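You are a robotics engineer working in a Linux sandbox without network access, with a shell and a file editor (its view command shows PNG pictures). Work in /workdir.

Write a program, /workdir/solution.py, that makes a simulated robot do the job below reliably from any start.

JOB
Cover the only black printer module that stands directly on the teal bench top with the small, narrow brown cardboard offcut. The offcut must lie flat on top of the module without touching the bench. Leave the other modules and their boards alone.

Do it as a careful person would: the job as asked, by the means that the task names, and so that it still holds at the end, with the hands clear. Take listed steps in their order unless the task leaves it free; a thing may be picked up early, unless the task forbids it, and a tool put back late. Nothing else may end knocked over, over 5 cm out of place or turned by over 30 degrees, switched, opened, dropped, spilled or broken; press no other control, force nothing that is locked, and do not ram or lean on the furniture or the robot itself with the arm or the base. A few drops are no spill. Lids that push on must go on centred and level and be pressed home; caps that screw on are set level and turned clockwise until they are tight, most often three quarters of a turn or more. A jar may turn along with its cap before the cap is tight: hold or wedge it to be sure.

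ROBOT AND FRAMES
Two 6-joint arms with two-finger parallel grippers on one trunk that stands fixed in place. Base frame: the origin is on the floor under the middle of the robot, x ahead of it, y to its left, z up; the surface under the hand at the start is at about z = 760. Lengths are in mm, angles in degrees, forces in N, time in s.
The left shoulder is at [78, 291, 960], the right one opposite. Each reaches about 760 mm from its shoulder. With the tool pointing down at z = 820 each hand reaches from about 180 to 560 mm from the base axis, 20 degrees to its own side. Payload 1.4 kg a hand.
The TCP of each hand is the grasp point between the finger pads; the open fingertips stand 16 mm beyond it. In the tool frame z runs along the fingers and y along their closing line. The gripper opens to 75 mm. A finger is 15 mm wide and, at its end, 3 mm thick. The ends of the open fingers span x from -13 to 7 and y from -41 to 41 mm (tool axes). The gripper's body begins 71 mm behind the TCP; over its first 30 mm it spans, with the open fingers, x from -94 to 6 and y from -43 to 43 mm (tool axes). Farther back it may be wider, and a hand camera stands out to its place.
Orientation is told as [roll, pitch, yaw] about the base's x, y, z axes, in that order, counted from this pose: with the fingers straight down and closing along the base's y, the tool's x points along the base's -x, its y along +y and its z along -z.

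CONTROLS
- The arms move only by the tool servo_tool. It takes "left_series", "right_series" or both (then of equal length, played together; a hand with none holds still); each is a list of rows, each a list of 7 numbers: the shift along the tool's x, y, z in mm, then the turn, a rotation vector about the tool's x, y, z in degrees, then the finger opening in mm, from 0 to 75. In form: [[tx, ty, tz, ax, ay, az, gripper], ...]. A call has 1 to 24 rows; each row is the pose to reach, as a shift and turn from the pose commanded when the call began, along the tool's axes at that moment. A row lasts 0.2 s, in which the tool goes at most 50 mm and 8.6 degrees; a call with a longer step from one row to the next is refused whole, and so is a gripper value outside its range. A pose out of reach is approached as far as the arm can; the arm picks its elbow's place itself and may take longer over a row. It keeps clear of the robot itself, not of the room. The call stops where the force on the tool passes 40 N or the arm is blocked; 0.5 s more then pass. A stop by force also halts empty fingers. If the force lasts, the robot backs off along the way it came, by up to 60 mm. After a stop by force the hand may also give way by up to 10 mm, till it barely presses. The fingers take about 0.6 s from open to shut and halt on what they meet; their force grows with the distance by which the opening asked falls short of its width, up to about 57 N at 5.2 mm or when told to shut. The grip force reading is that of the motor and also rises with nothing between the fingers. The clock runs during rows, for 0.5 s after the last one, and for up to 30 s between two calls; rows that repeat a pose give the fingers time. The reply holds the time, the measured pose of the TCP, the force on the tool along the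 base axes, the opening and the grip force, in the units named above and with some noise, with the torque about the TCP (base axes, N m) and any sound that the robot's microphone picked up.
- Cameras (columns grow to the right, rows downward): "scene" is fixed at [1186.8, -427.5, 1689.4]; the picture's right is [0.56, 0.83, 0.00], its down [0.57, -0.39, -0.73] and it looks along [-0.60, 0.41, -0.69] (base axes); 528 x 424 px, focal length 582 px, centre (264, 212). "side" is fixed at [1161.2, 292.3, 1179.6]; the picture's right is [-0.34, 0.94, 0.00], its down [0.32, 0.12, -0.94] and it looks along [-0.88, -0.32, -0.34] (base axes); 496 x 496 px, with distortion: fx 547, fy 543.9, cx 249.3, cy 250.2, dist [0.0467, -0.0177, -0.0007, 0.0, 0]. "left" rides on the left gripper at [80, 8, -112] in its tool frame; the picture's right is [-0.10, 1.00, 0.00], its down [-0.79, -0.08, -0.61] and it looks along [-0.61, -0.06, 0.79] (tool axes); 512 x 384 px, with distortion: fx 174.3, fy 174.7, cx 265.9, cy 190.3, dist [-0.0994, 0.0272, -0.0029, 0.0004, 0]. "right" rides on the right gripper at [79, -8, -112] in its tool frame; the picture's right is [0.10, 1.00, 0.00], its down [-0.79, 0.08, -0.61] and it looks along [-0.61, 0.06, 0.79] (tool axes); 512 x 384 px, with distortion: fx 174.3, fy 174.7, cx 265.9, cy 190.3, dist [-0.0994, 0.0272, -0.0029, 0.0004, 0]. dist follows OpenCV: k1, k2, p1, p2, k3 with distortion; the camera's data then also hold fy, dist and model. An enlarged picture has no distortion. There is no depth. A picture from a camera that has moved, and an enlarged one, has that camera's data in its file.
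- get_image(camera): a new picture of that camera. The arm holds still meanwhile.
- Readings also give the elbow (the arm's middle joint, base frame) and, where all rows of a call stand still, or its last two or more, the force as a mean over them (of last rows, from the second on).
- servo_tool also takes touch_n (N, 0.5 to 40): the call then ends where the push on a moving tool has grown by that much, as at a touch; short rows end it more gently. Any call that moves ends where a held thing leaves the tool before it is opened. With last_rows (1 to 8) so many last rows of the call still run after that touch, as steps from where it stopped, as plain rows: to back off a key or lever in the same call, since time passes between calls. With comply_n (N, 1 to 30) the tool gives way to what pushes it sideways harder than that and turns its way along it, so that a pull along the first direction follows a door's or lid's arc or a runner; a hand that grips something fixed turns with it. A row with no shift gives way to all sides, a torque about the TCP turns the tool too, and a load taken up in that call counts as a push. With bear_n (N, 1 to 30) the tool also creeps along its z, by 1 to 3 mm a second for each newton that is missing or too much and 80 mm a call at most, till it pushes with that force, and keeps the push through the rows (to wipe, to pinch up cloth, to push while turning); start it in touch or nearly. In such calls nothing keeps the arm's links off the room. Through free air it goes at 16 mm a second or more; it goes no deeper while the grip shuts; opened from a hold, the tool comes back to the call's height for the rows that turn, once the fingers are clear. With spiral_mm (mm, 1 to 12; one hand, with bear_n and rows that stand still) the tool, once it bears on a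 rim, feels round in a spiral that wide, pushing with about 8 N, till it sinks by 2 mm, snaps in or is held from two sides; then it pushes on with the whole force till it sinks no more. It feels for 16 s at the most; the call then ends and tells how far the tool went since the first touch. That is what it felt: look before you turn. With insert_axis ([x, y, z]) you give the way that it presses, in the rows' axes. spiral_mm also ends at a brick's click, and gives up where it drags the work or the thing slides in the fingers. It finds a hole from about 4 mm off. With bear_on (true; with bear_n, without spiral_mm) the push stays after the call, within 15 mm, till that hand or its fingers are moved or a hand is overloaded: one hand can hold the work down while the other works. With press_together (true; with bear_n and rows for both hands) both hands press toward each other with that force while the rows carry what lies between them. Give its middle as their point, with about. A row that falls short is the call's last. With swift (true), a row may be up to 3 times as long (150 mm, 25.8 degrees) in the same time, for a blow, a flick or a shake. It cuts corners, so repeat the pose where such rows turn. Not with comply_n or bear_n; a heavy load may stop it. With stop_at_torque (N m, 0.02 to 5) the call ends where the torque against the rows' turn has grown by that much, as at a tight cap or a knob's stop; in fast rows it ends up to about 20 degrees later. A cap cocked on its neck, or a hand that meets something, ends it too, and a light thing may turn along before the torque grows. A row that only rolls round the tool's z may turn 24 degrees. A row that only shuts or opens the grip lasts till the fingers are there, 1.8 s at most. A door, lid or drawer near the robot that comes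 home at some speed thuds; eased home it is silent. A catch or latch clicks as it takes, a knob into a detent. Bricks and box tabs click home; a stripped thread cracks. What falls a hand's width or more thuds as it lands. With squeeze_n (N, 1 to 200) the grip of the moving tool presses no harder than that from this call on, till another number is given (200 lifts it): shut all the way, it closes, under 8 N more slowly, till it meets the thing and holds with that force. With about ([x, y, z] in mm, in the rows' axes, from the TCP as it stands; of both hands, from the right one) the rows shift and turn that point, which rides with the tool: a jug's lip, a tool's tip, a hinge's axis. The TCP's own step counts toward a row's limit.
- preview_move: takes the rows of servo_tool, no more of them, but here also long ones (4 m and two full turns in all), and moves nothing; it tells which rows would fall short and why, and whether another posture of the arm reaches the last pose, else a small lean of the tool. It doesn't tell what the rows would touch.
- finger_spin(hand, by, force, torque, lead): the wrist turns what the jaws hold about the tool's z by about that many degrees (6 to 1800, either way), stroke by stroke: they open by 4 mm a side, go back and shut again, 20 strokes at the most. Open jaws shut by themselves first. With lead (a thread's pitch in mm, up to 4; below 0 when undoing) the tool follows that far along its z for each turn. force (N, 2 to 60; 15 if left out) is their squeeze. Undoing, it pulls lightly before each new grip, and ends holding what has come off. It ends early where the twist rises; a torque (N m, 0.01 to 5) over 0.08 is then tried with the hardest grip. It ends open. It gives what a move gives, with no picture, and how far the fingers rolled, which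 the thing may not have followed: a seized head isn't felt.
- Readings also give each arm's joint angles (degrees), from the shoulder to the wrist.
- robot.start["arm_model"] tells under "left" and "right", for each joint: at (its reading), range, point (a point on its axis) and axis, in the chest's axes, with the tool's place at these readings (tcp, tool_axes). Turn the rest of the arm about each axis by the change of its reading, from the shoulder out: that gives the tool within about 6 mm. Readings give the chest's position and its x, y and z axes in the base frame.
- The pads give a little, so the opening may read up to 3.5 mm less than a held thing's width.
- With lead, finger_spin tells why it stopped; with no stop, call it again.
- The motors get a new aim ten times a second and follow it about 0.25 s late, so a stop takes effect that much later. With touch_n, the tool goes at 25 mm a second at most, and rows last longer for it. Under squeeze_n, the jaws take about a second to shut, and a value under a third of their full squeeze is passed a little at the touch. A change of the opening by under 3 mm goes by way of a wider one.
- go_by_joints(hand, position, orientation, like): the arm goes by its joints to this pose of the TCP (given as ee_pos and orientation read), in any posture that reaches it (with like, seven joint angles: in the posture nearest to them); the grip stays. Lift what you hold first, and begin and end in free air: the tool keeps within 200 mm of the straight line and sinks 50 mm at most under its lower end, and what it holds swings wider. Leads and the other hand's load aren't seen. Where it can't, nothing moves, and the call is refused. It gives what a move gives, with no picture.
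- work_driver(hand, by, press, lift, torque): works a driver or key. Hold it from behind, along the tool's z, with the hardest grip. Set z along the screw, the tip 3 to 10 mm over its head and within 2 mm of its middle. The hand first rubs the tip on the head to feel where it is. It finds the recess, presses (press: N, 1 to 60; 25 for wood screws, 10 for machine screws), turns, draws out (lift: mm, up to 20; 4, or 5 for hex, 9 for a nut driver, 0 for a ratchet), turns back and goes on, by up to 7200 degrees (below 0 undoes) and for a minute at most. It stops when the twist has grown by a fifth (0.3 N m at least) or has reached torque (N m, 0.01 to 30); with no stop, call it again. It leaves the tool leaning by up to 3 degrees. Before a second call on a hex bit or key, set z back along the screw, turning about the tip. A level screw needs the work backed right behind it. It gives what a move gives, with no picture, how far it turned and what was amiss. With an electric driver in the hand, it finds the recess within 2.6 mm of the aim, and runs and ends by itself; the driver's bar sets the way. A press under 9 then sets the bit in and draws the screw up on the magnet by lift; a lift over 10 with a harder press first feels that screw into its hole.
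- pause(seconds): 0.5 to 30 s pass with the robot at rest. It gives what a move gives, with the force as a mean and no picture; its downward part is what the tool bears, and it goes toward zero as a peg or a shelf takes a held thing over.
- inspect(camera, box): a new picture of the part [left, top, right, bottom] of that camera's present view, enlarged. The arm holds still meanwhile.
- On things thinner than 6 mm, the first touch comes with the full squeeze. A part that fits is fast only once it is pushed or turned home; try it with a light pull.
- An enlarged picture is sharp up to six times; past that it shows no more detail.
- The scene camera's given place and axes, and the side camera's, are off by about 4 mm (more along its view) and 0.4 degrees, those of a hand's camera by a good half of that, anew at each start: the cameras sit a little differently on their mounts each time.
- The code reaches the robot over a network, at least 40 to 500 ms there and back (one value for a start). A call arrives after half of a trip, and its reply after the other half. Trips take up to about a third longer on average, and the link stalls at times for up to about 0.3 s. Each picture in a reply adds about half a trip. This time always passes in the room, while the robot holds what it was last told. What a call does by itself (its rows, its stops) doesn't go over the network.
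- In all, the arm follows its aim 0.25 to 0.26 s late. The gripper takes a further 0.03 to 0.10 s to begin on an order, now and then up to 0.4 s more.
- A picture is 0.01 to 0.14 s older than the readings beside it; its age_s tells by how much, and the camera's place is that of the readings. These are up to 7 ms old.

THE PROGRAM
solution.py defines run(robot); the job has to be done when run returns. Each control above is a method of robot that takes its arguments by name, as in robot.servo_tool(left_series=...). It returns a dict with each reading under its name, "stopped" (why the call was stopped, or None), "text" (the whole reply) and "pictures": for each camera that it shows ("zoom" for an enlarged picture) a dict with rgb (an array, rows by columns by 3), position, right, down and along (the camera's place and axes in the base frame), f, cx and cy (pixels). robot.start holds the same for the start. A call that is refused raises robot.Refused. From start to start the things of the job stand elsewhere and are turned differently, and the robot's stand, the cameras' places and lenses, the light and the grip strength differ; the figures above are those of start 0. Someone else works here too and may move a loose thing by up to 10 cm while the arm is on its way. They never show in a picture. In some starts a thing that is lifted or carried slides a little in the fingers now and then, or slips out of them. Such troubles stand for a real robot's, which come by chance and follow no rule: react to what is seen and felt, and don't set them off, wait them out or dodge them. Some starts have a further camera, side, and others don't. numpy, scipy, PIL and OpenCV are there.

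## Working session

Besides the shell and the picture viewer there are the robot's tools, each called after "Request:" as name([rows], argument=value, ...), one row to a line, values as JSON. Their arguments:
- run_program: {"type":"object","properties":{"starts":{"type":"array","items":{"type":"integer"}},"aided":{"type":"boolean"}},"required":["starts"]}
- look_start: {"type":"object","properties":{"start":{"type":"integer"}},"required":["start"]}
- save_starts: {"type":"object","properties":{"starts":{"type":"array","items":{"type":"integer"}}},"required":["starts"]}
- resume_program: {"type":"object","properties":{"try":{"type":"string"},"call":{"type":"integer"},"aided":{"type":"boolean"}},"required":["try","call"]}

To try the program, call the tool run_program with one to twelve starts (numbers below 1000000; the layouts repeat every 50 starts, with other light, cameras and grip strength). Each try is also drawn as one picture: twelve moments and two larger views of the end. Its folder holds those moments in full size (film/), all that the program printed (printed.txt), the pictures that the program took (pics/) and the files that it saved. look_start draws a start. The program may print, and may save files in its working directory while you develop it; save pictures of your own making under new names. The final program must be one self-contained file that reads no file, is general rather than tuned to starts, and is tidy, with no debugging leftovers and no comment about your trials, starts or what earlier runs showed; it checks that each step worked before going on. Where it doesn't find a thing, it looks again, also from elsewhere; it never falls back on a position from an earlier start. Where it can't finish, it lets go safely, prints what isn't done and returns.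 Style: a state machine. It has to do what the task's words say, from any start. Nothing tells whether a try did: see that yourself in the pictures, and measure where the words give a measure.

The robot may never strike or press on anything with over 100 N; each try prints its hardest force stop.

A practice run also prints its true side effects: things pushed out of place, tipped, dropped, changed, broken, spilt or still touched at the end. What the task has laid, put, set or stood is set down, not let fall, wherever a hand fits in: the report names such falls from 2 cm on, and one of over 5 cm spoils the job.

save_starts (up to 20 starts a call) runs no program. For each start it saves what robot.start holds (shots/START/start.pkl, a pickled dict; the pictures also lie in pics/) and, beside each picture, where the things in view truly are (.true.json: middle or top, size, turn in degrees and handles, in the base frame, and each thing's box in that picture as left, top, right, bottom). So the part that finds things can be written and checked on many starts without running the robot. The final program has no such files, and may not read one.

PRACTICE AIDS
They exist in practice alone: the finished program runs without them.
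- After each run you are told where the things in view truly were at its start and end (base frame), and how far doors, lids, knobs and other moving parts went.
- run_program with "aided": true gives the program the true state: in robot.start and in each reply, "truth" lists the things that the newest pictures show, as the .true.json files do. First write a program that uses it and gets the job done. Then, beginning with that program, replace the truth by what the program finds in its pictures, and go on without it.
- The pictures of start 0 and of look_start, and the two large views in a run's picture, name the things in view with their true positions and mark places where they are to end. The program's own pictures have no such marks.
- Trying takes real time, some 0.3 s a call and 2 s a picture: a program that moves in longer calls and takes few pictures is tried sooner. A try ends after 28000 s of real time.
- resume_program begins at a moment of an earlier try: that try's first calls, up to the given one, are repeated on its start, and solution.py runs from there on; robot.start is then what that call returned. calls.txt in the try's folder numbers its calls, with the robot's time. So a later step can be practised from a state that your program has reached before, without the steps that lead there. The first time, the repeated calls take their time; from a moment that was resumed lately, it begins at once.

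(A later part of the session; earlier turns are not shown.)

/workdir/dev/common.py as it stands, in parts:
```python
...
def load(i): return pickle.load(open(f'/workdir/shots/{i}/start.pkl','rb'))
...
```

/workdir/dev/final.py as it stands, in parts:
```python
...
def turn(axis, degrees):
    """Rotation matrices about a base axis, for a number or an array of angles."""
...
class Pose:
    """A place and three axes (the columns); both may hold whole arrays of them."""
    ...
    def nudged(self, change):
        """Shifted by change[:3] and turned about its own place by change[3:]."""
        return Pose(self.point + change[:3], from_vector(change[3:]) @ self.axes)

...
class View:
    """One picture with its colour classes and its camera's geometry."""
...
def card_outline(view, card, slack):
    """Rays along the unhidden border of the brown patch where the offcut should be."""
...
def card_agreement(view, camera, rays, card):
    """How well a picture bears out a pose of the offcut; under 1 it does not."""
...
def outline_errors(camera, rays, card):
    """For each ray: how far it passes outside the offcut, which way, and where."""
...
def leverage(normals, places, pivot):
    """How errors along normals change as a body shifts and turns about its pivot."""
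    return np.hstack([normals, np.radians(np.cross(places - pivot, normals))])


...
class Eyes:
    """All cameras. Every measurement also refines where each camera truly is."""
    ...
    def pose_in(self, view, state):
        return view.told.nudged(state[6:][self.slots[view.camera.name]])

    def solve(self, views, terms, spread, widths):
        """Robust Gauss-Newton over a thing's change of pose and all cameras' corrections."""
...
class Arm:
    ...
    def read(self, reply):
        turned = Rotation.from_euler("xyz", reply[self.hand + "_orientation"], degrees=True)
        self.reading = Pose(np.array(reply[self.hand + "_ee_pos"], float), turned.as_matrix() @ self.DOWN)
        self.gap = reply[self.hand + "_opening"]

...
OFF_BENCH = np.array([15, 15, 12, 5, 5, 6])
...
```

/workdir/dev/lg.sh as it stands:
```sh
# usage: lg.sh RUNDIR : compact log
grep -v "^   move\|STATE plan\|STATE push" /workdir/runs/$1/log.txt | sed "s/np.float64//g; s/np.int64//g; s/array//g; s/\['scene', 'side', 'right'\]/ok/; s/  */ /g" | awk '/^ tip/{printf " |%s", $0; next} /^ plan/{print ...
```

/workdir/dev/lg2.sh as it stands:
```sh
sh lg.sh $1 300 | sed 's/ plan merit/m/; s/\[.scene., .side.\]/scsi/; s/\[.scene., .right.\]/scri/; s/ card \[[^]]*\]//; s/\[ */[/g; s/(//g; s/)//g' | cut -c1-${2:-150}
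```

Request:
run_program(starts=[151,154,155,157,158,159,160,165,166,167,168,169], aided=true)

```text
start 151: the program ran to its end; ended at 98 s after 102 calls; force stops 0; side effects: none; picture: runs/021_start151/film.png
truly, at the start (base frame, mm): cardboard offcut middle [620.0, 172.0, 761.0], turned 110.0 degrees; printer module middle [581.0, -198.0, 776.0], turned -82.0 degrees; small module board middle [591.0, -197.0, 761.0], turned -82.0 degrees; screwdriver cord middle [402.0, -456.0, 766.0]; supply switch middle [219.0, -584.0, 819.0], turned to 11.0 degrees (shut -11.0, open 11.0)
truly, at the end (base frame, mm): cardboard offcut middle [568.0, -201.0, 793.0], turned 74.0 degrees; printer module middle [581.0, -198.0, 776.0], turned -82.0 degrees; screwdriver cord middle [402.0, -456.0, 766.0]; supply switch middle [219.0, -584.0, 819.0], turned to 11.0 degrees (shut -11.0, open 11.0); screwdriver speed dial middle [242.0, -624.0, 824.0], turned to 50.0 degrees (shut -50.0, open 50.0)
truly, parts that move: supply switch turns from -11 (shut) to 11 (open) degrees: 11 at the start, 11 to 11 on the way, 11 at the end; screwdriver speed dial turns from -50 (shut) to 50 (open) degrees: 50 at the start, 50 to 50 on the way, 50 at the end; screwdriver bit turns from 0 (shut) to 360 (open) degrees: 0 at the start, 0 to 0 on the way, 0 at the end
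The offcut lies flat on the module.
ST..PCLV

start 154: the program ran to its end; ended at 181 s after 154 calls; force stops 0; side effects: none; picture: runs/021_start154/film.png
truly, at the start (base frame, mm): cardboard offcut middle [387.0, 54.0, 761.0], turned 31.0 degrees; printer module middle [692.0, -133.0, 776.0], turned -98.0 degrees; screwdriver cord middle [367.0, -491.0, 766.0]; small module board middle [702.0, -134.0, 761.0], turned -98.0 degrees
truly, at the end (base frame, mm): cardboard offcut middle [678.0, -131.0, 793.0], turned -31.0 degrees; printer module middle [692.0, -133.0, 776.0], turned -98.0 degrees; screwdriver cord middle [367.0, -491.0, 766.0]
The offcut lies flat on the module.
ST........T...PCLV

start 155: the program ran to its end; ended at 178 s after 173 calls; force stops 0; side effects: none; picture: runs/021_start155/film.png
truly, at the start (base frame, mm): cardboard offcut middle [476.0, 105.0, 761.0], turned -177.0 degrees; printer module middle [637.0, -252.0, 776.0], turned -146.0 degrees; screwdriver cord middle [332.0, -527.0, 766.0]
truly, at the end (base frame, mm): cardboard offcut middle [632.0, -242.0, 793.0], turned 142.0 degrees; printer module middle [637.0, -252.0, 776.0], turned -146.0 degrees; screwdriver cord middle [332.0, -527.0, 766.0]
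truly, parts that move: screwdriver bit turns from 0 (shut) to 360 (open) degrees: 0 at the start, 0 to 0 on the way, 0 at the end; start lever turns from 0 (shut) to 5 (open) degrees: -0 at the start, -0 to -0 on the way, -0 at the end
The offcut lies flat on the module.
STT........T..PCLV

start 157: the program ran to its end; ended at 127 s after 110 calls; force stops 0; side effects: none; picture: runs/021_start157/film.png
truly, at the start (base frame, mm): cardboard offcut middle [696.0, 141.0, 761.0], turned -173.0 degrees; printer module middle [749.0, -178.0, 776.0], turned -106.0 degrees; screwdriver cord middle [438.0, -491.0, 766.0]
truly, at the end (base frame, mm): cardboard offcut middle [738.0, -177.0, 793.0], turned 163.0 degrees; printer module middle [749.0, -178.0, 776.0], turned -106.0 degrees; screwdriver cord middle [438.0, -491.0, 766.0]; supply switch middle [254.0, -619.0, 819.0], turned to 11.0 degrees (shut -11.0, open 11.0)
truly, parts that move: supply switch turns from -11 (shut) to 11 (open) degrees: 11 at the start, 11 to 11 on the way, 11 at the end
The offcut lies flat on the module.
ST...PCLV

start 158: the program ran to its end; ended at 245 s after 215 calls; force stops 0; side effects: none; picture: runs/021_start158/film.png
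truly, at the start (base frame, mm): cardboard offcut middle [405.0, 82.0, 761.0], turned -132.0 degrees; printer module middle [450.0, -179.0, 776.0], turned 45.0 degrees; small module board middle [442.0, -172.0, 761.0], turned 45.0 degrees; screwdriver cord middle [367.0, -491.0, 766.0]
truly, at the end (base frame, mm): cardboard offcut middle [678.0, 317.0, 761.0], turned 169.0 degrees; printer module middle [450.0, -179.0, 776.0], turned 45.0 degrees; screwdriver cord middle [367.0, -491.0, 766.0]; small module board middle [442.0, -172.0, 761.0], turned 45.0 degrees
Not done: the offcut does not cover the module (the offcut, the module or the bench's edge was not found).
ST.....T...T...PBS

start 159: the program ran to its end; ended at 170 s after 142 calls; force stops 0; side effects: none; picture: runs/021_start159/film.png
truly, at the start (base frame, mm): cardboard offcut middle [486.0, 62.0, 761.0], turned -128.0 degrees; printer module middle [605.0, -83.0, 776.0], turned 50.0 degrees; small module board middle [597.0, -77.0, 761.0], turned 50.0 degrees; screwdriver cord middle [367.0, -491.0, 766.0]
truly, at the end (base frame, mm): cardboard offcut middle [616.0, -91.0, 793.0], turned -116.0 degrees; printer module middle [605.0, -83.0, 776.0], turned 50.0 degrees; screwdriver cord middle [367.0, -491.0, 766.0]
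The offcut lies flat on the module.
ST......T..PCLV

start 160: the program ran to its end; ended at 118 s after 110 calls; force stops 0; side effects: none; picture: runs/021_start160/film.png
truly, at the start (base frame, mm): cardboard offcut middle [460.0, 120.0, 761.0], turned 160.0 degrees; printer module middle [606.0, -165.0, 776.0], turned -102.0 degrees; screwdriver cord middle [367.0, -421.0, 766.0]; small module board middle [616.0, -167.0, 761.0], turned -102.0 degrees
truly, at the end (base frame, mm): cardboard offcut middle [594.0, -165.0, 793.0], turned 125.0 degrees; printer module middle [606.0, -165.0, 776.0], turned -102.0 degrees; screwdriver cord middle [367.0, -421.0, 766.0]; supply switch middle [183.0, -548.0, 819.0], turned to 11.0 degrees (shut -11.0, open 11.0); screwdriver speed dial middle [206.0, -588.0, 824.0], turned to 50.0 degrees (shut -50.0, open 50.0)
truly, parts that move: supply switch turns from -11 (shut) to 11 (open) degrees: 11 at the start, 11 to 11 on the way, 11 at the end; screwdriver speed dial turns from -50 (shut) to 50 (open) degrees: 50 at the start, 50 to 50 on the way, 50 at the end; start lever turns from 0 (shut) to 5 (open) degrees: -0 at the start, -0 to -0 on the way, -0 at the end
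The offcut lies flat on the module.
ST....PCLV

start 165: the program ran to its end; ended at 145 s after 131 calls; force stops 0; side effects: none; picture: runs/021_start165/film.png
truly, at the start (base frame, mm): cardboard offcut middle [513.0, 55.0, 761.0], turned -14.0 degrees; printer module middle [590.0, -287.0, 776.0], turned -139.0 degrees; small module board middle [597.0, -295.0, 761.0], turned -139.0 degrees; screwdriver cord middle [402.0, -527.0, 766.0]
truly, at the end (base frame, mm): cardboard offcut middle [582.0, -274.0, 793.0], turned -46.0 degrees; printer module middle [590.0, -287.0, 776.0], turned -139.0 degrees; screwdriver cord middle [402.0, -527.0, 766.0]
The offcut lies flat on the module.
STT....PCLV

start 166: the program ran to its end; ended at 156 s after 110 calls; force stops 0; side effects: none; picture: runs/021_start166/film.png
truly, at the start (base frame, mm): cardboard offcut middle [576.0, 168.0, 761.0], turned -179.0 degrees; printer module middle [717.0, -179.0, 776.0], turned -43.0 degrees; screwdriver cord middle [402.0, -456.0, 766.0]
truly, at the end (base frame, mm): cardboard offcut middle [708.0, -191.0, 793.0], turned 155.0 degrees; printer module middle [717.0, -179.0, 776.0], turned -43.0 degrees; screwdriver cord middle [402.0, -456.0, 766.0]; supply switch middle [219.0, -584.0, 819.0], turned to 11.0 degrees (shut -11.0, open 11.0); screwdriver speed dial middle [242.0, -624.0, 824.0], turned to 50.0 degrees (shut -50.0, open 50.0)
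truly, parts that move: supply switch turns from -11 (shut) to 11 (open) degrees: 11 at the start, 11 to 11 on the way, 11 at the end; screwdriver speed dial turns from -50 (shut) to 50 (open) degrees: 50 at the start, 50 to 50 on the way, 50 at the end; start lever turns from 0 (shut) to 5 (open) degrees: -0 at the start, -0 to -0 on the way, -0 at the end; direction switch slides from 0 (shut) to 8 (open) mm: -0 at the start, -0 to -0 on the way, -0 at the end; screwdriver bit turns from 0 (shut) to 360 (open) degrees: 0 at the start, 0 to 0 on the way, 0 at the end
The offcut lies flat on the module.
ST...PCLV

start 167: the program ran to its end; ended at 126 s after 139 calls; force stops 0; side effects: none; picture: runs/021_start167/film.png
truly, at the start (base frame, mm): cardboard offcut middle [534.0, 81.0, 761.0], turned -118.0 degrees; printer module middle [614.0, -213.0, 776.0], turned -132.0 degrees; screwdriver cord middle [402.0, -456.0, 766.0]; small module board middle [622.0, -220.0, 761.0], turned -132.0 degrees; screwdriver power supply middle [233.0, -615.0, 787.0], turned -135.0 degrees
truly, at the end (base frame, mm): cardboard offcut middle [603.0, -206.0, 793.0], turned -104.0 degrees; printer module middle [614.0, -213.0, 776.0], turned -132.0 degrees; screwdriver cord middle [402.0, -456.0, 766.0]; supply switch middle [219.0, -584.0, 819.0], turned to 11.0 degrees (shut -11.0, open 11.0); screwdriver speed dial middle [242.0, -624.0, 824.0], turned to 50.0 degrees (shut -50.0, open 50.0)
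truly, parts that move: supply switch turns from -11 (shut) to 11 (open) degrees: 11 at the start, 11 to 11 on the way, 11 at the end; screwdriver speed dial turns from -50 (shut) to 50 (open) degrees: 50 at the start, 50 to 50 on the way, 50 at the end; screwdriver bit turns from 0 (shut) to 360 (open) degrees: 0 at the start, 0 to 0 on the way, 0 at the end; direction switch slides from 0 (shut) to 8 (open) mm: -0 at the start, -0 to -0 on the way, -0 at the end; start lever turns from 0 (shut) to 5 (open) degrees: -0 at the start, -0 to -0 on the way, -0 at the end
The offcut lies flat on the module.
ST....PCLV

start 168: the program ran to its end; ended at 123 s after 121 calls; force stops 0; side effects: none; picture: runs/021_start168/film.png
truly, at the start (base frame, mm): cardboard offcut middle [630.0, 87.0, 761.0], turned -153.0 degrees; printer module middle [624.0, -191.0, 776.0], turned 179.0 degrees; screwdriver cord middle [367.0, -491.0, 766.0]
truly, at the end (base frame, mm): cardboard offcut middle [624.0, -177.0, 793.0], turned 139.0 degrees; printer module middle [624.0, -191.0, 776.0], turned 179.0 degrees; screwdriver cord middle [367.0, -491.0, 766.0]
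truly, parts that move: screwdriver bit turns from 0 (shut) to 360 (open) degrees: 0 at the start, 0 to 0 on the way, 0 at the end
The offcut lies flat on the module.
ST.......PCLV

start 169: the program ran to its end; ended at 109 s after 119 calls; force stops 0; side effects: none; picture: runs/021_start169/film.png
truly, at the start (base frame, mm): cardboard offcut middle [620.0, 241.0, 761.0], turned -47.0 degrees; printer module middle [521.0, -194.0, 776.0], turned 141.0 degrees
truly, at the end (base frame, mm): cardboard offcut middle [530.0, -186.0, 793.0], turned -76.0 degrees; printer module middle [521.0, -194.0, 776.0], turned 141.0 degrees; screwdriver cord middle [402.0, -456.0, 766.0]; supply switch middle [219.0, -584.0, 819.0], turned to 11.0 degrees (shut -11.0, open 11.0); screwdriver speed dial middle [242.0, -624.0, 824.0], turned to 50.0 degrees (shut -50.0, open 50.0)
truly, parts that move: supply switch turns from -11 (shut) to 11 (open) degrees: 11 at the start, 11 to 11 on the way, 11 at the end; screwdriver speed dial turns from -50 (shut) to 50 (open) degrees: 50 at the start, 50 to 50 on the way, 50 at the end
The offcut lies flat on the module.
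STT..PCLV
```

```bash
cd /workdir/dev; python3 sm.py 021; sh lg2.sh 021_start158 200 | tail -40; ls ../runs/021_start158/pics | tail -60 | tr '\n' ' '
```

```text
start151 {'scsileri': 2, 'scsiri': 8, 'scsi': 3} maxerr [1.1 7.5 1.2] minin 65 grip (array([108.4,  42.9,   5.1]), array([3. , 3.4, 3.2]), 5) 
      mod[ 4.9 -2.1] mod[ 8. -4.5] (([1.2,0.8,0.7]),(0.))
start154 {'scsileri': 2, 'scsiri': 20, 'scri': 2} maxerr [7.9 3.  1.3] minin 53 grip (array([-110.7,   29.8,    0.9]), array([3.9, 5.8, 7.4]), 5) 
      mod[-1.3 -5.4] noreg@touch_down mod[-0.8 -8.4] (([0.8,-0.6,-0.8]),(0.))
start155 {'scsileri': 2, 'scsiri': 14, 'scsi': 10} maxerr [2.5 1.3 0.7] minin 65 grip (array([-108.9,   22.7,   -0.2]), array([2.4, 2.6, 3.3]), 6) 
      mod[ 2.4 -0.7] mod[ 2.1 -0.2] (([1.3,1.6,0.2]),(0.))
start157 {'scsileri': 2, 'scsiri': 10, 'scsi': 2, 'scri': 1} maxerr [3.6 2.5 1.4] minin 73 grip (array([-110.4,   33.9,    0.4]), array([7.2, 2.2, 5.6]), 6) 
      mod[1.1 2.5] mod[3. 2.] (([1.3,-0.,0.8]),(0.))
start158 {'scsileri': 1, 'scsiri': 12, 'siri': 1, 'ri': 6} maxerr [3.8 4.6 0.5] minin 44 grip [] 
      mod[-3.5 -5.1] lost@pinch lost@pinch lost@pinch lost@pinch lost@survey lost@survey lost@survey
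start159 {'scsileri': 2, 'scsiri': 13, 'scsi': 6} maxerr [5.7 3.  1.2] minin 54 grip (array([110.7,  41.1,   7. ]), array([6.9, 1. , 4. ]), 5) 
      mod[-1.3 0.6] mod[-3.2 -2. ] (([0.8,-0.3,0.7]),(0.))
start160 {'scsileri': 2, 'scsiri': 8, 'scsi': 5} maxerr [2.8 6.5 0.6] minin 71 grip (array([109.9, -42. ,  -0.4]), array([ 2. ,  9.6, 11.6]), 5) 
      mod[5.4 1.2] mod[7.9 1.4] (([0.1,0.4,-0.4]),(0.))
start165 {'scsileri': 2, 'scsiri': 16} maxerr [6.2 4.  1.9] minin 72 grip (array([110.1, -29.8,  -0.5]), array([4.8, 6.7, 5.5]), 6) 
      mod[-1.3 -3. ] mod[ 2.3 -7.2] (([2.1,1.3,-1.3]),(0.))
start166 {'scsileri': 2, 'scsiri': 10, 'scsi': 3} maxerr [2.2 5.7 0.8] minin 66 grip (array([-108.9,    6.9,   -0.1]), array([0.8, 4.2, 9.7]), 6) 
      mod[ 2.6 -3.3] mod[ 6.1 -6. ] (([0.,0.8,0.3]),(0.))
start167 {'scsileri': 2, 'scsi': 1, 'scsiri': 19} maxerr [2.6 8.6 0.8] minin 61 grip (array([107.6,  42.4,  -1.6]), array([4. , 3.5, 2. ]), 12) 
      mod[ 7.5 -0.5] mod[8.5 1.7] (([-0.2,-0.6,0.3]),(0.))
start168 {'scsileri': 2, 'scsi': 2, 'scsiri': 14} maxerr [3.  9.5 1.2] minin 84 grip (array([-111.2,   37. ,   -1.5]), array([1.7, 6. , 7.2]), 5) 
      mod[-3.2 3.3] left@pinch mod[-2.  5.3] (([-0.5,1.5,-0.]),(0.))
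start169 {'scsileri': 2, 'scsiri': 10, 'scsi': 3} maxerr [2.6 4.6 1.1] minin 62 grip (array([107. , -21.8,  -1.1]), array([8. , 8.4, 4.5]), 5) 
      mod[ 1.8 -0.1] mod[ 2.2 -2. ] (([1.,-1.1,-1.1]),(0.))
 module [458.6 -192.5 776. ] err [-3.5 -5.1] edge -45.1, 187, 44 {'right': [-1.2, -1.4, -2. , 0.1, 1.3, 0.9], 'left': [0.7, -3.6, -1.8, -0. , -0.6, 0.4]} |m -1.60 [0, 20, 0], 0, [-130., 20.], 48, 220.
STATE touch_down
 344, 44, -87 err [2.1 -3.8 0.5] -0.4 0 ok
 register True [3. -3.6 -4.2 0.2 -0.5 0.3]
 344, 44, -87 err [1.9 -3.7 0.5] -0.3 0 ok
 down [0.5 -0.5 1.2]
 378, 50, -90 err [1.7 -3.6 0.5] 0.4 0 ok | tip [-138.5 14.9 -0.5] |m -2.19 [0, 20, 0], 0, [-130., 15.], 48, 230.0, 206, False
 426, 54, 87 err [1. -3.9 0.5] 0.5 0 ok | tip [-137.3 15.4 -1.3] |m -1.86 [0, 20, 0], 0, [-130., 15.], 48, 180.0, 183, False
 469, 59, 85 err [0.2 -4.1 0.5] -0.2 0 ok | tip [-136.1 18.7 -2.1] |m -2.20 [0, 20, 0], 0, [-130., 19.], 48, 140.0, 163, False
 511, 68, 81 err [-0.9 -4.1 0.5] -0.0 0 ok | tip [-134.6 23.4 -2.5] |m -2.06 [0, 20, 0], 0, [-130., 23.], 48, 90.0, 142, False
 552, 80, 76 err [-1.1 -4.6 0.5] -0.1 0 ok | tip [-133. 28.4 -2.9] |m -2.02 [15, 30, -40], 0, [-130., 20.], 46, 100.0, 138, True
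STATE touch_down
 553, 80, 76 err [-1.2 -4.3 0.5] -0.1 0 ok
 register True [0.4 -4.8 -0.5 0.3 -0.2 0.3]
 553, 80, 76 err [-1. -4.5 0.5] -0.2 0 ok
 down [1.2 0.3 3. ]
 570, 85, 74 err [-1.4 -3.8 0.5] 0.6 0 ok | tip [-136.9 20.8 1.9] |m -2.33 [15, 30, -40], 0, [-130., 21.], 51, 80.0, 92, False
 609, 102, 68 err [-2.3 -2.9 0.5] 0.7 0 ok | tip [-133. 30.7 1.6] |m -2.68 [15, 30, -40], 0, [-130., 31.], 56, 20.0, 82, False
 622, 109, 65 err [-2. -2.8 0.5] 0.1 0 ['side', 'right'] | tip [-132.5 35.3 1.5] |m -2.61 [15, 20, 0], 90, [-78., -62.], 95, 90.0, 77, True
STATE touch_down
 623, 109, 65 err [-1.7 -2.8 0.5] 0.0 0 ok
 register True [-0.2 -1. 1. 0.3 -0.1 0.5]
 623, 109, 65 err [-1.9 -2.6 0.5] 0.2 0 ['right']
 down [0. -0.8 4.9]
 643, 94, 58 err [-2.3 -1.7 0.5] 0.2 0 ['right'] | tip [-67. -70.7 3.7] |m -1.49 [15, 20, 0], 90, [-67., -62.], 95, 60.0, 28, False
 673, 76, 46 err [-3.4 -1.7 -0.5] -0.1 0 ['right'] | tip [-61.2 -68.4 3.5] |m 0.42 [15, 20, 0], 90, [-61., -63.], 80, 30.0, 14, False
 698, 63, 36 err [-3.8 -2.2 0.5] -0.2 0 ['right'] | tip [-62.6 -68.3 2.9] |m 0.75 None
STATE pinch
 701, 61, 35 err [-3.4 -1.7 0.5] -0.4 0 ['right']
 register True [-3. -2.4 -1. -0.7 -0.4 0.4]
 701, 61, 35 err [-3.2 -1.8 0.5] -0.4 0 ['right']
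 card None None None err None None 13 ['right']
 card None None None err None None 13 ['right']
 card None None None err None None 13 ['right']
 card None None None err None None 13 ['right']
STATE put_back
STATE survey
 card None None None err None None 0 ['right']
 card None None None err None None 0 ['right']
 card None None None err None None 0 ['right']
198_zoom.json 198_zoom.png 199_zoom.json 199_zoom.png 200_side.json 200_side.png 201_left.json 201_left.png 202_zoom.json 202_zoom.png 203_zoom.json 203_zoom.png 204_zoom.json 204_zoom.png 205_zoom.json 205_zoom.png 211_scene.json 211_scene.png 212_right.json 212_right.png 213_left.json 213_left.png 214_zoom.json 214_zoom.png 215_zoom.json 215_zoom.png 216_side.json 216_side.png 217_left.json 217_left.png 218_zoom.json 218_zoom.png 219_zoom.json 219_zoom.png 220_zoom.json 220_zoom.png 221_zoom.json 221_zoom.png 227_scene.json 227_scene.png 228_right.json 228_right.png 229_left.json 229_left.png 230_zoom.json 230_zoom.png 231_zoom.json 231_zoom.png 232_side.json 232_side.png 233_left.json 233_left.png 234_zoom.json 234_zoom.png 235_zoom.json 235_zoom.png 236_zoom.json 236_zoom.png 237_zoom.json 237_zoom.png 
```

View /workdir/runs/021_start158/film.png

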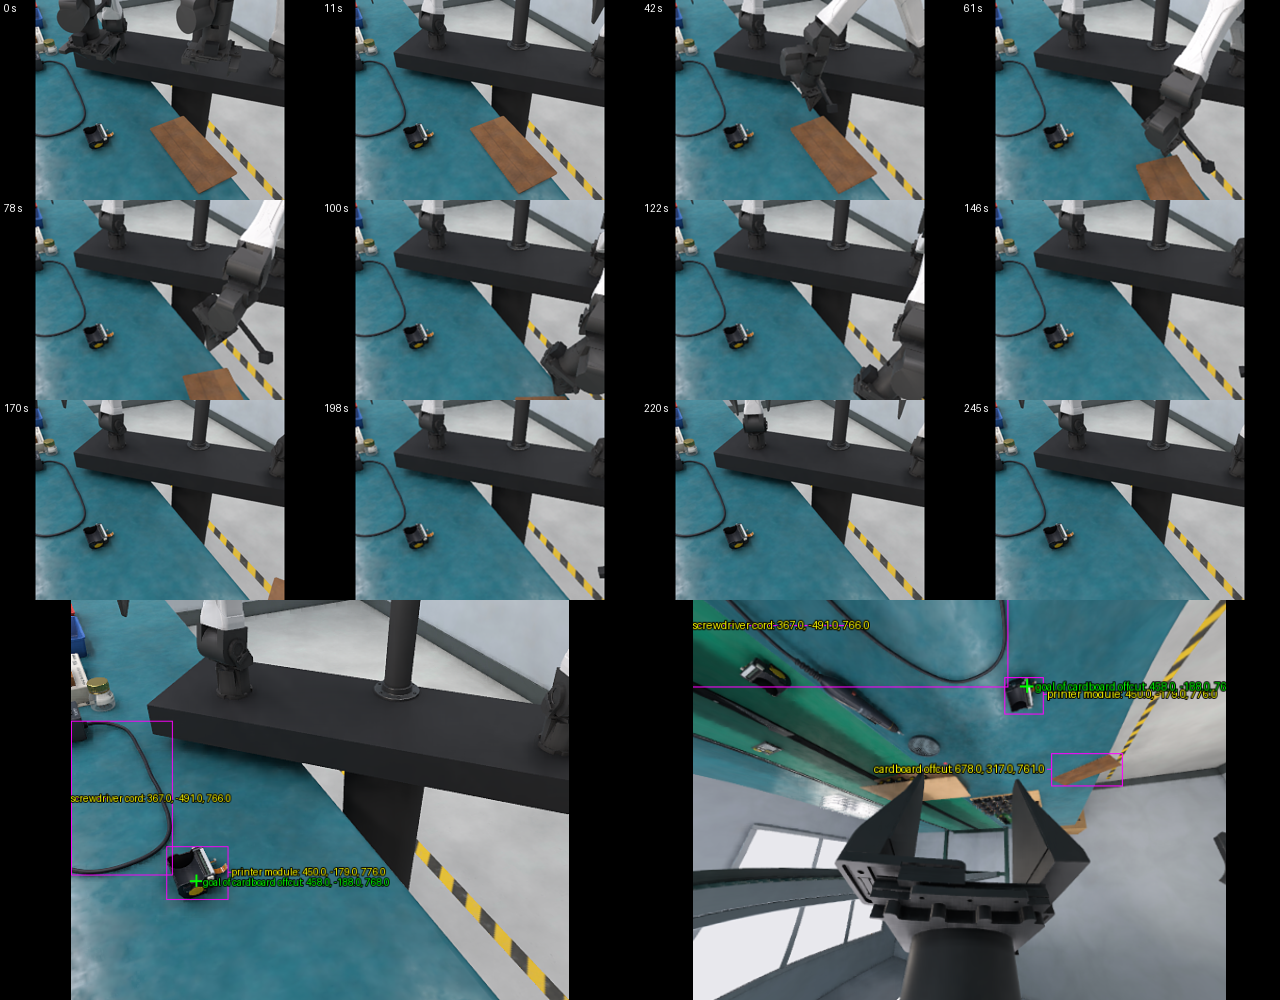

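```bash
cd /workdir/dev && cat pv.py; ls ../runs/021_start158/pics | grep png | sed -n '130,215p' | tr '\n' ' '; grep -n "" ../runs/021_start158/calls.txt | sed -n '135,175p' | cut -c1-120
```

```text
import sys
from common import *
run=sys.argv[1]; pat=sys.argv[2] if len(sys.argv)>2 else '*zoom*'; cols=int(sys.argv[3]) if len(sys.argv)>3 else 4; sc=float(sys.argv[4]) if len(sys.argv)>4 else 0.8
d=sorted(glob.glob('/workdir/runs/*'))[-1] if run=='last' else glob.glob(f'/workdir/runs/{run}*')[0]
fs=[]
for p in pat.split(','): fs+=glob.glob(f'{d}/pics/{p}.png')
fs=sorted(set(fs))
cv2.imwrite('/workdir/dev/m.png',mont([cv2.imread(f) for f in fs],cols,sc,[os.path.basename(f)[:-4] for f in fs]))
211_scene.png 212_right.png 213_left.png 214_zoom.png 215_zoom.png 216_side.png 217_left.png 218_zoom.png 219_zoom.png 220_zoom.png 221_zoom.png 227_scene.png 228_right.png 229_left.png 230_zoom.png 231_zoom.png 232_side.png 233_left.png 234_zoom.png 235_zoom.png 236_zoom.png 237_zoom.png 135:135 161.6 s get_image
136:136 162.6 s get_image
137:137 163.7 s inspect
138:138 164.2 s inspect
139:139 164.7 s get_image
140:140 166.7 s go_by_joints
141:141 167.7 s servo_tool
142:142 168.0 s inspect
143:143 168.6 s get_image
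144:144 169.2 s inspect
145:145 169.8 s get_image
146:146 170.8 s get_image
147:147 172.0 s inspect
148:148 172.6 s inspect
149:149 173.1 s get_image
150:150 175.4 s go_by_joints
151:151 176.5 s servo_tool
152:152 176.8 s inspect
153:153 177.3 s get_image
154:154 177.8 s inspect
155:155 178.4 s get_image
156:156 179.3 s get_image
157:157 180.3 s inspect
158:158 180.9 s get_image
159:159 183.2 s go_by_joints
160:160 184.3 s servo_tool
161:161 184.7 s inspect
162:162 185.3 s get_image
163:163 185.8 s inspect
164:164 186.3 s get_image
165:165 187.3 s get_image
166:166 188.2 s inspect
167:167 188.7 s get_image
168:168 190.3 s servo_tool
169:169 194.6 s servo_tool
170:170 198.3 s servo_tool
171:171 200.7 s servo_tool
172:172 203.1 s servo_tool
173:173 204.9 s go_by_joints
174:174 206.2 s servo_tool
175:175 206.5 s get_image
```

```bash
cd /workdir/dev && ls ../runs/021_start158/pics | grep png | tr '\n' ' '; python3 pv.py 021_start158 '14[5-9]*,15*,16[0-9]*' 5 0.5
```

```text
000_left.png 000_right.png 000_scene.png 000_side.png 005_scene.png 006_zoom.png 007_side.png 008_zoom.png 009_left.png 010_zoom.png 011_right.png 012_zoom.png 014_scene.png 015_left.png 016_right.png 017_zoom.png 018_zoom.png 019_zoom.png 020_zoom.png 021_zoom.png 022_scene.png 023_side.png 024_left.png 025_right.png 029_zoom.png 030_zoom.png 031_zoom.png 032_left.png 033_left.png 038_zoom.png 039_zoom.png 040_zoom.png 043_zoom.png 044_zoom.png 045_zoom.png 047_zoom.png 048_zoom.png 049_zoom.png 052_zoom.png 053_zoom.png 054_zoom.png 057_zoom.png 058_zoom.png 059_zoom.png 061_zoom.png 062_zoom.png 063_zoom.png 071_zoom.png 072_zoom.png 073_zoom.png 074_left.png 075_zoom.png 080_zoom.png 081_zoom.png 083_zoom.png 085_zoom.png 086_zoom.png 087_zoom.png 090_zoom.png 091_zoom.png 092_zoom.png 094_zoom.png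 095_zoom.png 096_zoom.png 104_zoom.png 105_zoom.png 106_zoom.png 107_left.png 108_left.png 113_zoom.png 114_zoom.png 115_zoom.png 117_zoom.png 118_zoom.png 119_zoom.png 122_zoom.png 123_zoom.png 124_zoom.png 126_zoom.png 127_zoom.png 128_zoom.png 136_zoom.png 137_zoom.png 138_zoom.png 139_left.png 140_zoom.png 142_zoom.png 143_zoom.png 144_zoom.png 152_zoom.png 153_zoom.png 154_scene.png 155_right.png 156_zoom.png 157_zoom.png 158_side.png 161_zoom.png 162_right.png 163_zoom.png 164_scene.png 165_right.png 166_zoom.png 167_zoom.png 168_side.png 171_zoom.png 172_right.png 173_zoom.png 174_scene.png 175_right.png 176_zoom.png 177_side.png 180_zoom.png 181_right.png 182_zoom.png 183_scene.png 184_right.png 185_zoom.png 186_side.png 195_scene.png 196_right.png 197_left.png 198_zoom.png 199_zoom.png 200_side.png 201_left.png 202_zoom.png 203_zoom.png 204_zoom.png 205_zoom.png 211_scene.png 212_right.png 213_left.png 214_zoom.png 215_zoom.png 216_side.png 217_left.png 218_zoom.png 219_zoom.png 220_zoom.png 221_zoom.png 227_scene.png 228_right.png 229_left.png 230_zoom.png 231_zoom.png 232_side.png 233_left.png 234_zoom.png 235_zoom.png 236_zoom.png 237_zoom.png 
```

View /workdir/dev/m.png

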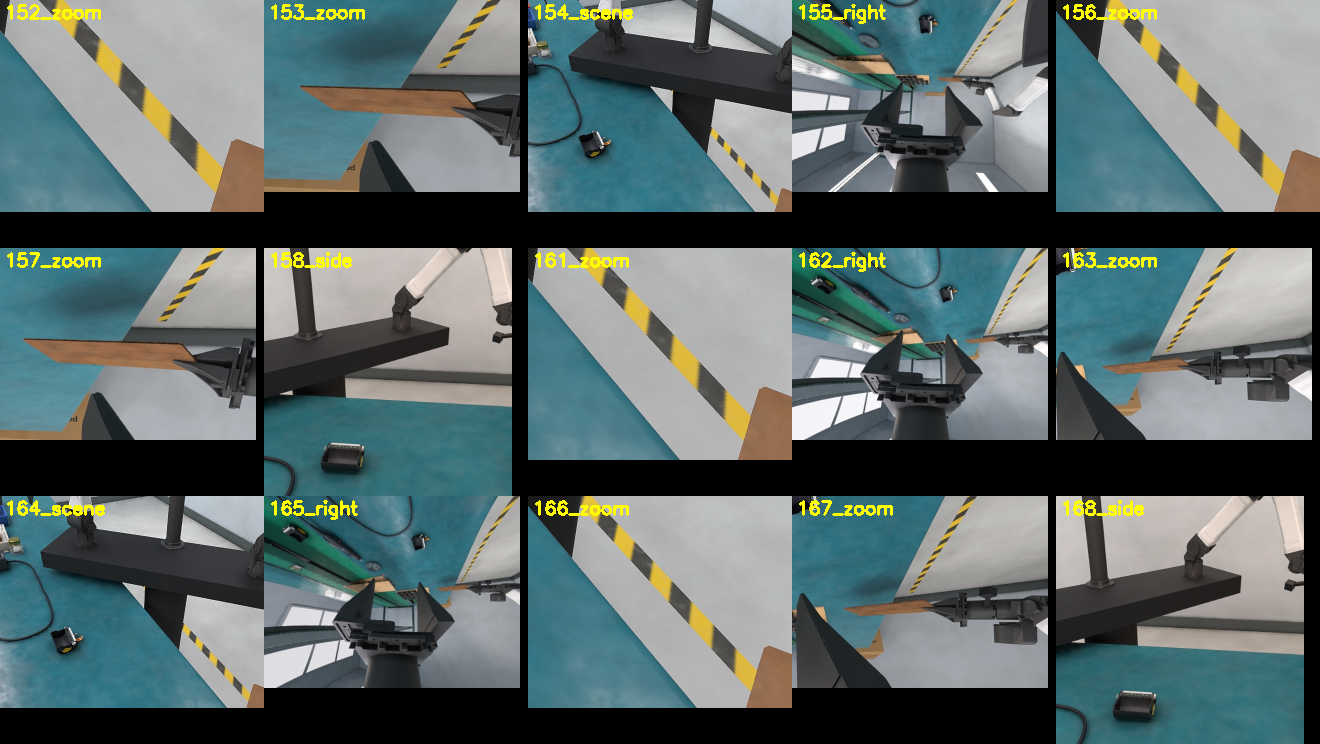

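```bash
cd /workdir/dev && cat > t11.py <<'EOF'
import json, sys
exec(open('/workdir/dev/final.py').read())
np.set_printoptions(precision=2, suppress=True, linewidth=200)
d='/workdir/runs/021_start158/pics/'
def pic(n):
    j=json.load(open(d+n+'.json')); j['rgb']=cv2.imread(d+n+'.png')[...,::-1]; return j
class R: start={'pictures':dict.fromkeys(['scene','side','right','left'])}
print(pic('153_zoom').keys())
e=Eyes(R); cam=e.cameras['right']; cam.fix=np.array([-1.2,-1.4,-2,0.1,1.3,0.9]); cam.aligned=True
s=e.slots['right']; e.doubt[s,s]=np.diag(np.array([4,4,3,.3,.3,.3])**2)
v=View(cam,pic('153_zoom'))
for z in (820,835,850):
  guess=Pose(np.array([672,318,z],float),turn('z',170)@turn('y',0))
  rays=card_outline(v,guess,37)
  def terms(change, poses):
    card = guess.nudged(change)
    errors, normals, places = outline_errors(poses[0], rays, card)
    yield errors, normals, places, -leverage(normals, places, card.point)
  st,doubt,_=e.solve([v],terms,OFF_BENCH,np.geomspace(50,1.5,24))
  c=guess.nudged(st[:6])
  print(len(rays),c.point,c.tilt,'sigma',np.sqrt(np.diag(doubt)[:6]),'agree',card_agreement(v,e.pose_in(v,st),rays,c))
EOF
python3 t11.py; for f in $(grep -l "STATE survey" ../runs/0{16,17,18,19,20,21}_*/log.txt); do n=$(grep -c "STATE survey" $f); if [ $n -gt 1 ]; then echo $f; grep "   module" $f | grep -v "edge None" | sed 's/.*{//; s/array//g; s/  */ /g'; fi; done
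```

```text
dict_keys(['position', 'right', 'down', 'along', 'f', 'cx', 'cy', 'age_s', 'rgb'])
311 [686.34 314.59 831.51] 19.978375199615336 sigma [12.75 13.37  6.92  1.7   1.39  4.94] agree -3.019606
196 [678.07 324.7  853.41] 11.785171702616005 sigma [7.67 9.27 5.94 0.48 0.51 1.32] agree 1.9962317
168 [675.05 320.32 858.14] 12.012078502924576 sigma [7.77 9.65 5.95 0.51 0.51 1.51] agree 1.9477022
../runs/016_start14/log.txt
'right': ([ 0.4, -3.4, -0.4, -2. , -1.7, 2.2]), 'left': ([-2.7, 4. , -2.8, -0.2, 3.7, -1.5])}
'right': ([-2.2, -6.2, -1.2, -2. , -1.8, 2.5]), 'left': ([ 0.2, 2.4, -4.7, -0.7, 4. , -1.2])}
'right': ([-2.6, -6.9, -1.3, -2. , -1.8, 2.5]), 'left': ([-3.9, 3.5, -7.3, -0.7, 3.5, -1.3])}
'right': ([-2.3, -7.6, -1.3, -2. , -1.8, 2.5]), 'left': ([-2.2, 3.1, -4.1, -0.7, 4.1, -1.1])}
'right': ([-2.4, -7.9, -1.2, -2. , -1.8, 2.5]), 'left': ([-2.9, 3.6, -4.6, -0.7, 4. , -1.1])}
'right': ([-2.5, -8.1, -1. , -2.1, -1.8, 2.5]), 'left': ([-3.4, 3.7, -5. , -0.8, 4. , -1.1])}
'right': ([-3.1, -8.5, -0.9, -2.1, -1.8, 2.5]), 'left': ([-4.8, 3.8, -5.4, -0.8, 3.9, -1.1])}
'right': ([-3.6, -8.9, -0.9, -2.1, -1.8, 2.6]), 'left': ([-6. , 3.7, -5.8, -0.9, 3.9, -1.1])}
../runs/018_start25/log.txt
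'right': ([-0.2, -3.1, -2.7, 0.5, 1.2, -2.1]), 'left': ([ 5.5, 0.9, -0.2, 0.9, -0.4, -1.3])}
'right': ([ -4. , -10.5, -2.9, 0.4, 0.9, -2.3]), 'left': ([ 0.8, 2.8, 0.8, 0.5, -0.6, -1.6])}
'right': ([ -3.8, -11.3, -2.7, 0.4, 0.9, -2.2]), 'left': ([ 1.8, 4. , 0.8, 0.4, -0.5, -1.7])}
'right': ([ -3.8, -11.9, -2.6, 0.4, 0.9, -2.2]), 'left': ([ 2.2, 5.2, 0.4, 0.3, -0.5, -1.8])}
'right': ([ -3.8, -12.4, -2.6, 0.4, 0.9, -2.2]), 'left': ([ 2.2, 5.9, -0. , 0.3, -0.5, -1.8])}
'right': ([ -3.8, -12.8, -2.5, 0.4, 0.9, -2.1]), 'left': ([ 2.2, 6.2, -0.3, 0.3, -0.5, -1.9])}
'right': ([ -4. , -13.2, -2.4, 0.4, 0.9, -2.1]), 'left': ([ 2.1, 6.2, -0.5, 0.2, -0.5, -1.9])}
'right': ([ -4.1, -13.5, -2.3, 0.4, 0.9, -2.1]), 'left': ([ 2.1, 6.1, -0.4, 0.2, -0.5, -2. ])}
'right': ([ -4.3, -13.9, -2.2, 0.4, 0.9, -2.1]), 'left': ([ 1.9, 6. , -0.7, 0.2, -0.5, -2. ])}
'right': ([ -4.4, -14.2, -2.2, 0.4, 0.9, -2. ]), 'left': ([ 1.7, 5.8, -0.9, 0.2, -0.5, -2. ])}
../runs/018_start29/log.txt
'right': ([-0.3, -3.3, -1.5, 0.4, -2.5, 2.7]), 'left': ([ 0.1, 0.6, -1.2, 1.5, 1.5, -0.8])}
'right': ([ 1.3, -5.9, -1.4, 0.5, -2.2, 2.7]), 'left': ([-0.9, 0.5, -2.7, 1.3, 1.4, -1.1])}
'right': ([ 1.3, -6. , -1.3, 0.5, -2.2, 2.7]), 'left': ([-0.7, 0.6, -2.8, 1.3, 1.4, -1. ])}
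'right': ([ 1.2, -6.2, -1.3, 0.5, -2.2, 2.7]), 'left': ([-0.4, 0.8, -2.7, 1.3, 1.4, -1. ])}
'right': ([ 1.2, -6.3, -1.3, 0.5, -2.2, 2.6]), 'left': ([-0.4, 0.9, -2.7, 1.3, 1.5, -1. ])}
'right': ([ 1.2, -6.4, -1.2, 0.5, -2.2, 2.6]), 'left': ([-0.3, 0.9, -2.6, 1.3, 1.5, -1. ])}
'right': ([ 1.1, -6.4, -1.1, 0.5, -2.2, 2.6]), 'left': ([-0.2, 0.9, -2.6, 1.3, 1.5, -1. ])}
'right': ([ 1. , -6.5, -1.1, 0.5, -2.2, 2.6]), 'left': ([-0.2, 0.9, -2.6, 1.3, 1.5, -1. ])}
'right': ([ 1. , -6.5, -1.2, 0.5, -2.2, 2.6]), 'left': ([-0.1, 1. , -2.5, 1.3, 1.5, -1. ])}
'right': ([ 1. , -6.6, -1.2, 0.5, -2.2, 2.6]), 'left': ([-0.1, 1. , -2.5, 1.3, 1.5, -1. ])}
../runs/018_start70/log.txt
'right': ([-5.9, 4.6, -3.2, 3.2, -0.1, -2.2]), 'left': ([-0.5, -0.9, -3. , 0.2, 4.7, 2.2])}
'right': ([-9.4, 1.5, -2.5, 3.1, -0.3, -2.3]), 'left': ([-0.2, -1.3, -2. , 0.1, 4.8, 1.8])}
'right': ([-9.6, 1.5, -2.5, 3.1, -0.3, -2.4]), 'left': ([-0.4, -1.5, -2.6, 0.2, 4.7, 1.9])}
'right': ([-9.6, 1.5, -2.4, 3.1, -0.3, -2.4]), 'left': ([-0.6, -1.6, -3.1, 0.1, 4.7, 1.9])}
'right': ([-9.7, 1.4, -2.4, 3.1, -0.3, -2.4]), 'left': ([-0.5, -1.7, -3. , 0.2, 4.7, 1.9])}
'right': ([-9.8, 1.4, -2.5, 3.1, -0.3, -2.4]), 'left': ([-0.5, -1.9, -3.1, 0.2, 4.7, 1.9])}
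'right': ([-9.8, 1.4, -2.5, 3.1, -0.4, -2.4]), 'left': ([-0.5, -1.9, -3.1, 0.1, 4.7, 1.9])}
'right': ([-9.8, 1.3, -2.5, 3.1, -0.4, -2.4]), 'left': ([-0.5, -2. , -3.2, 0.1, 4.6, 1.9])}
'right': ([-9.9, 1.3, -2.5, 3.1, -0.4, -2.4]), 'left': ([-0.5, -2. , -3.2, 0.2, 4.6, 1.9])}
'right': ([-9.9, 1.2, -2.5, 3.1, -0.4, -2.4]), 'left': ([-0.4, -2. , -3.2, 0.1, 4.6, 1.9])}
../runs/019_start70/log.txt
'right': ([-6. , 4.1, -3. , 3.2, -0.1, -2.1]), 'left': ([-1.1, -0.8, -3.4, 0.2, 4.6, 2.2])}
'right': ([-8.2, 4.1, -2.8, 3.2, -0.3, -2.3]), 'left': ([-0.2, -0.4, -3.4, 0.1, 4.5, 2.2])}
../runs/020_start100/log.txt
'right': ([ 0.5, -3.7, -5.8, 1.9, 2.7, 1. ]), 'left': ([-5.2, 0.9, -2. , -2.1, 4.9, 0.8])}
'right': ([ 0.1, -2.2, -4.4, 1.7, 2.8, 0.9]), 'left': ([-3.5, 1.3, -0.7, -2.3, 5.2, 1.1])}
../runs/020_start103/log.txt
'right': ([-9.3, 3.2, -3.7, 2.8, -0.9, -0.2]), 'left': ([-5.4, 3.3, 2.8, -1.1, 0.2, 0.8])}
'right': ([-9.2, -0.4, -5.2, 2.9, -1. , -0.4]), 'left': ([-5.9, -1.1, 1.8, -1.1, -0. , 0.6])}
../runs/020_start106/log.txt
'right': ([ 1.9, 3.8, -2.9, 1.2, -1.5, 0.9]), 'left': ([-3.4, 0.2, 1.5, 0.5, 2.1, 2.7])}
'right': ([ 0.3, 3.2, -1.7, 1.3, -1.3, 0.8]), 'left': ([-4.7, -0.1, 2.1, 0.7, 2.1, 2.6])}
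../runs/020_start111/log.txt
'right': ([-2.4, -6.9, -0.8, -2.5, -4.3, 4.3]), 'left': ([ 0.1, -0.1, -4.8, 0.2, -0.2, 1. ])}
'right': ([-6.6, -9.3, 0.7, -2.4, -4.2, 4.1]), 'left': ([-2.9, 0.4, -5. , 0.4, -0.2, 0.5])}
../runs/021_start158/log.txt
'right': ([-1.2, -1.4, -2. , 0.1, 1.3, 0.9]), 'left': ([ 0.7, -3.6, -1.8, -0. , -0.6, 0.4])}
```

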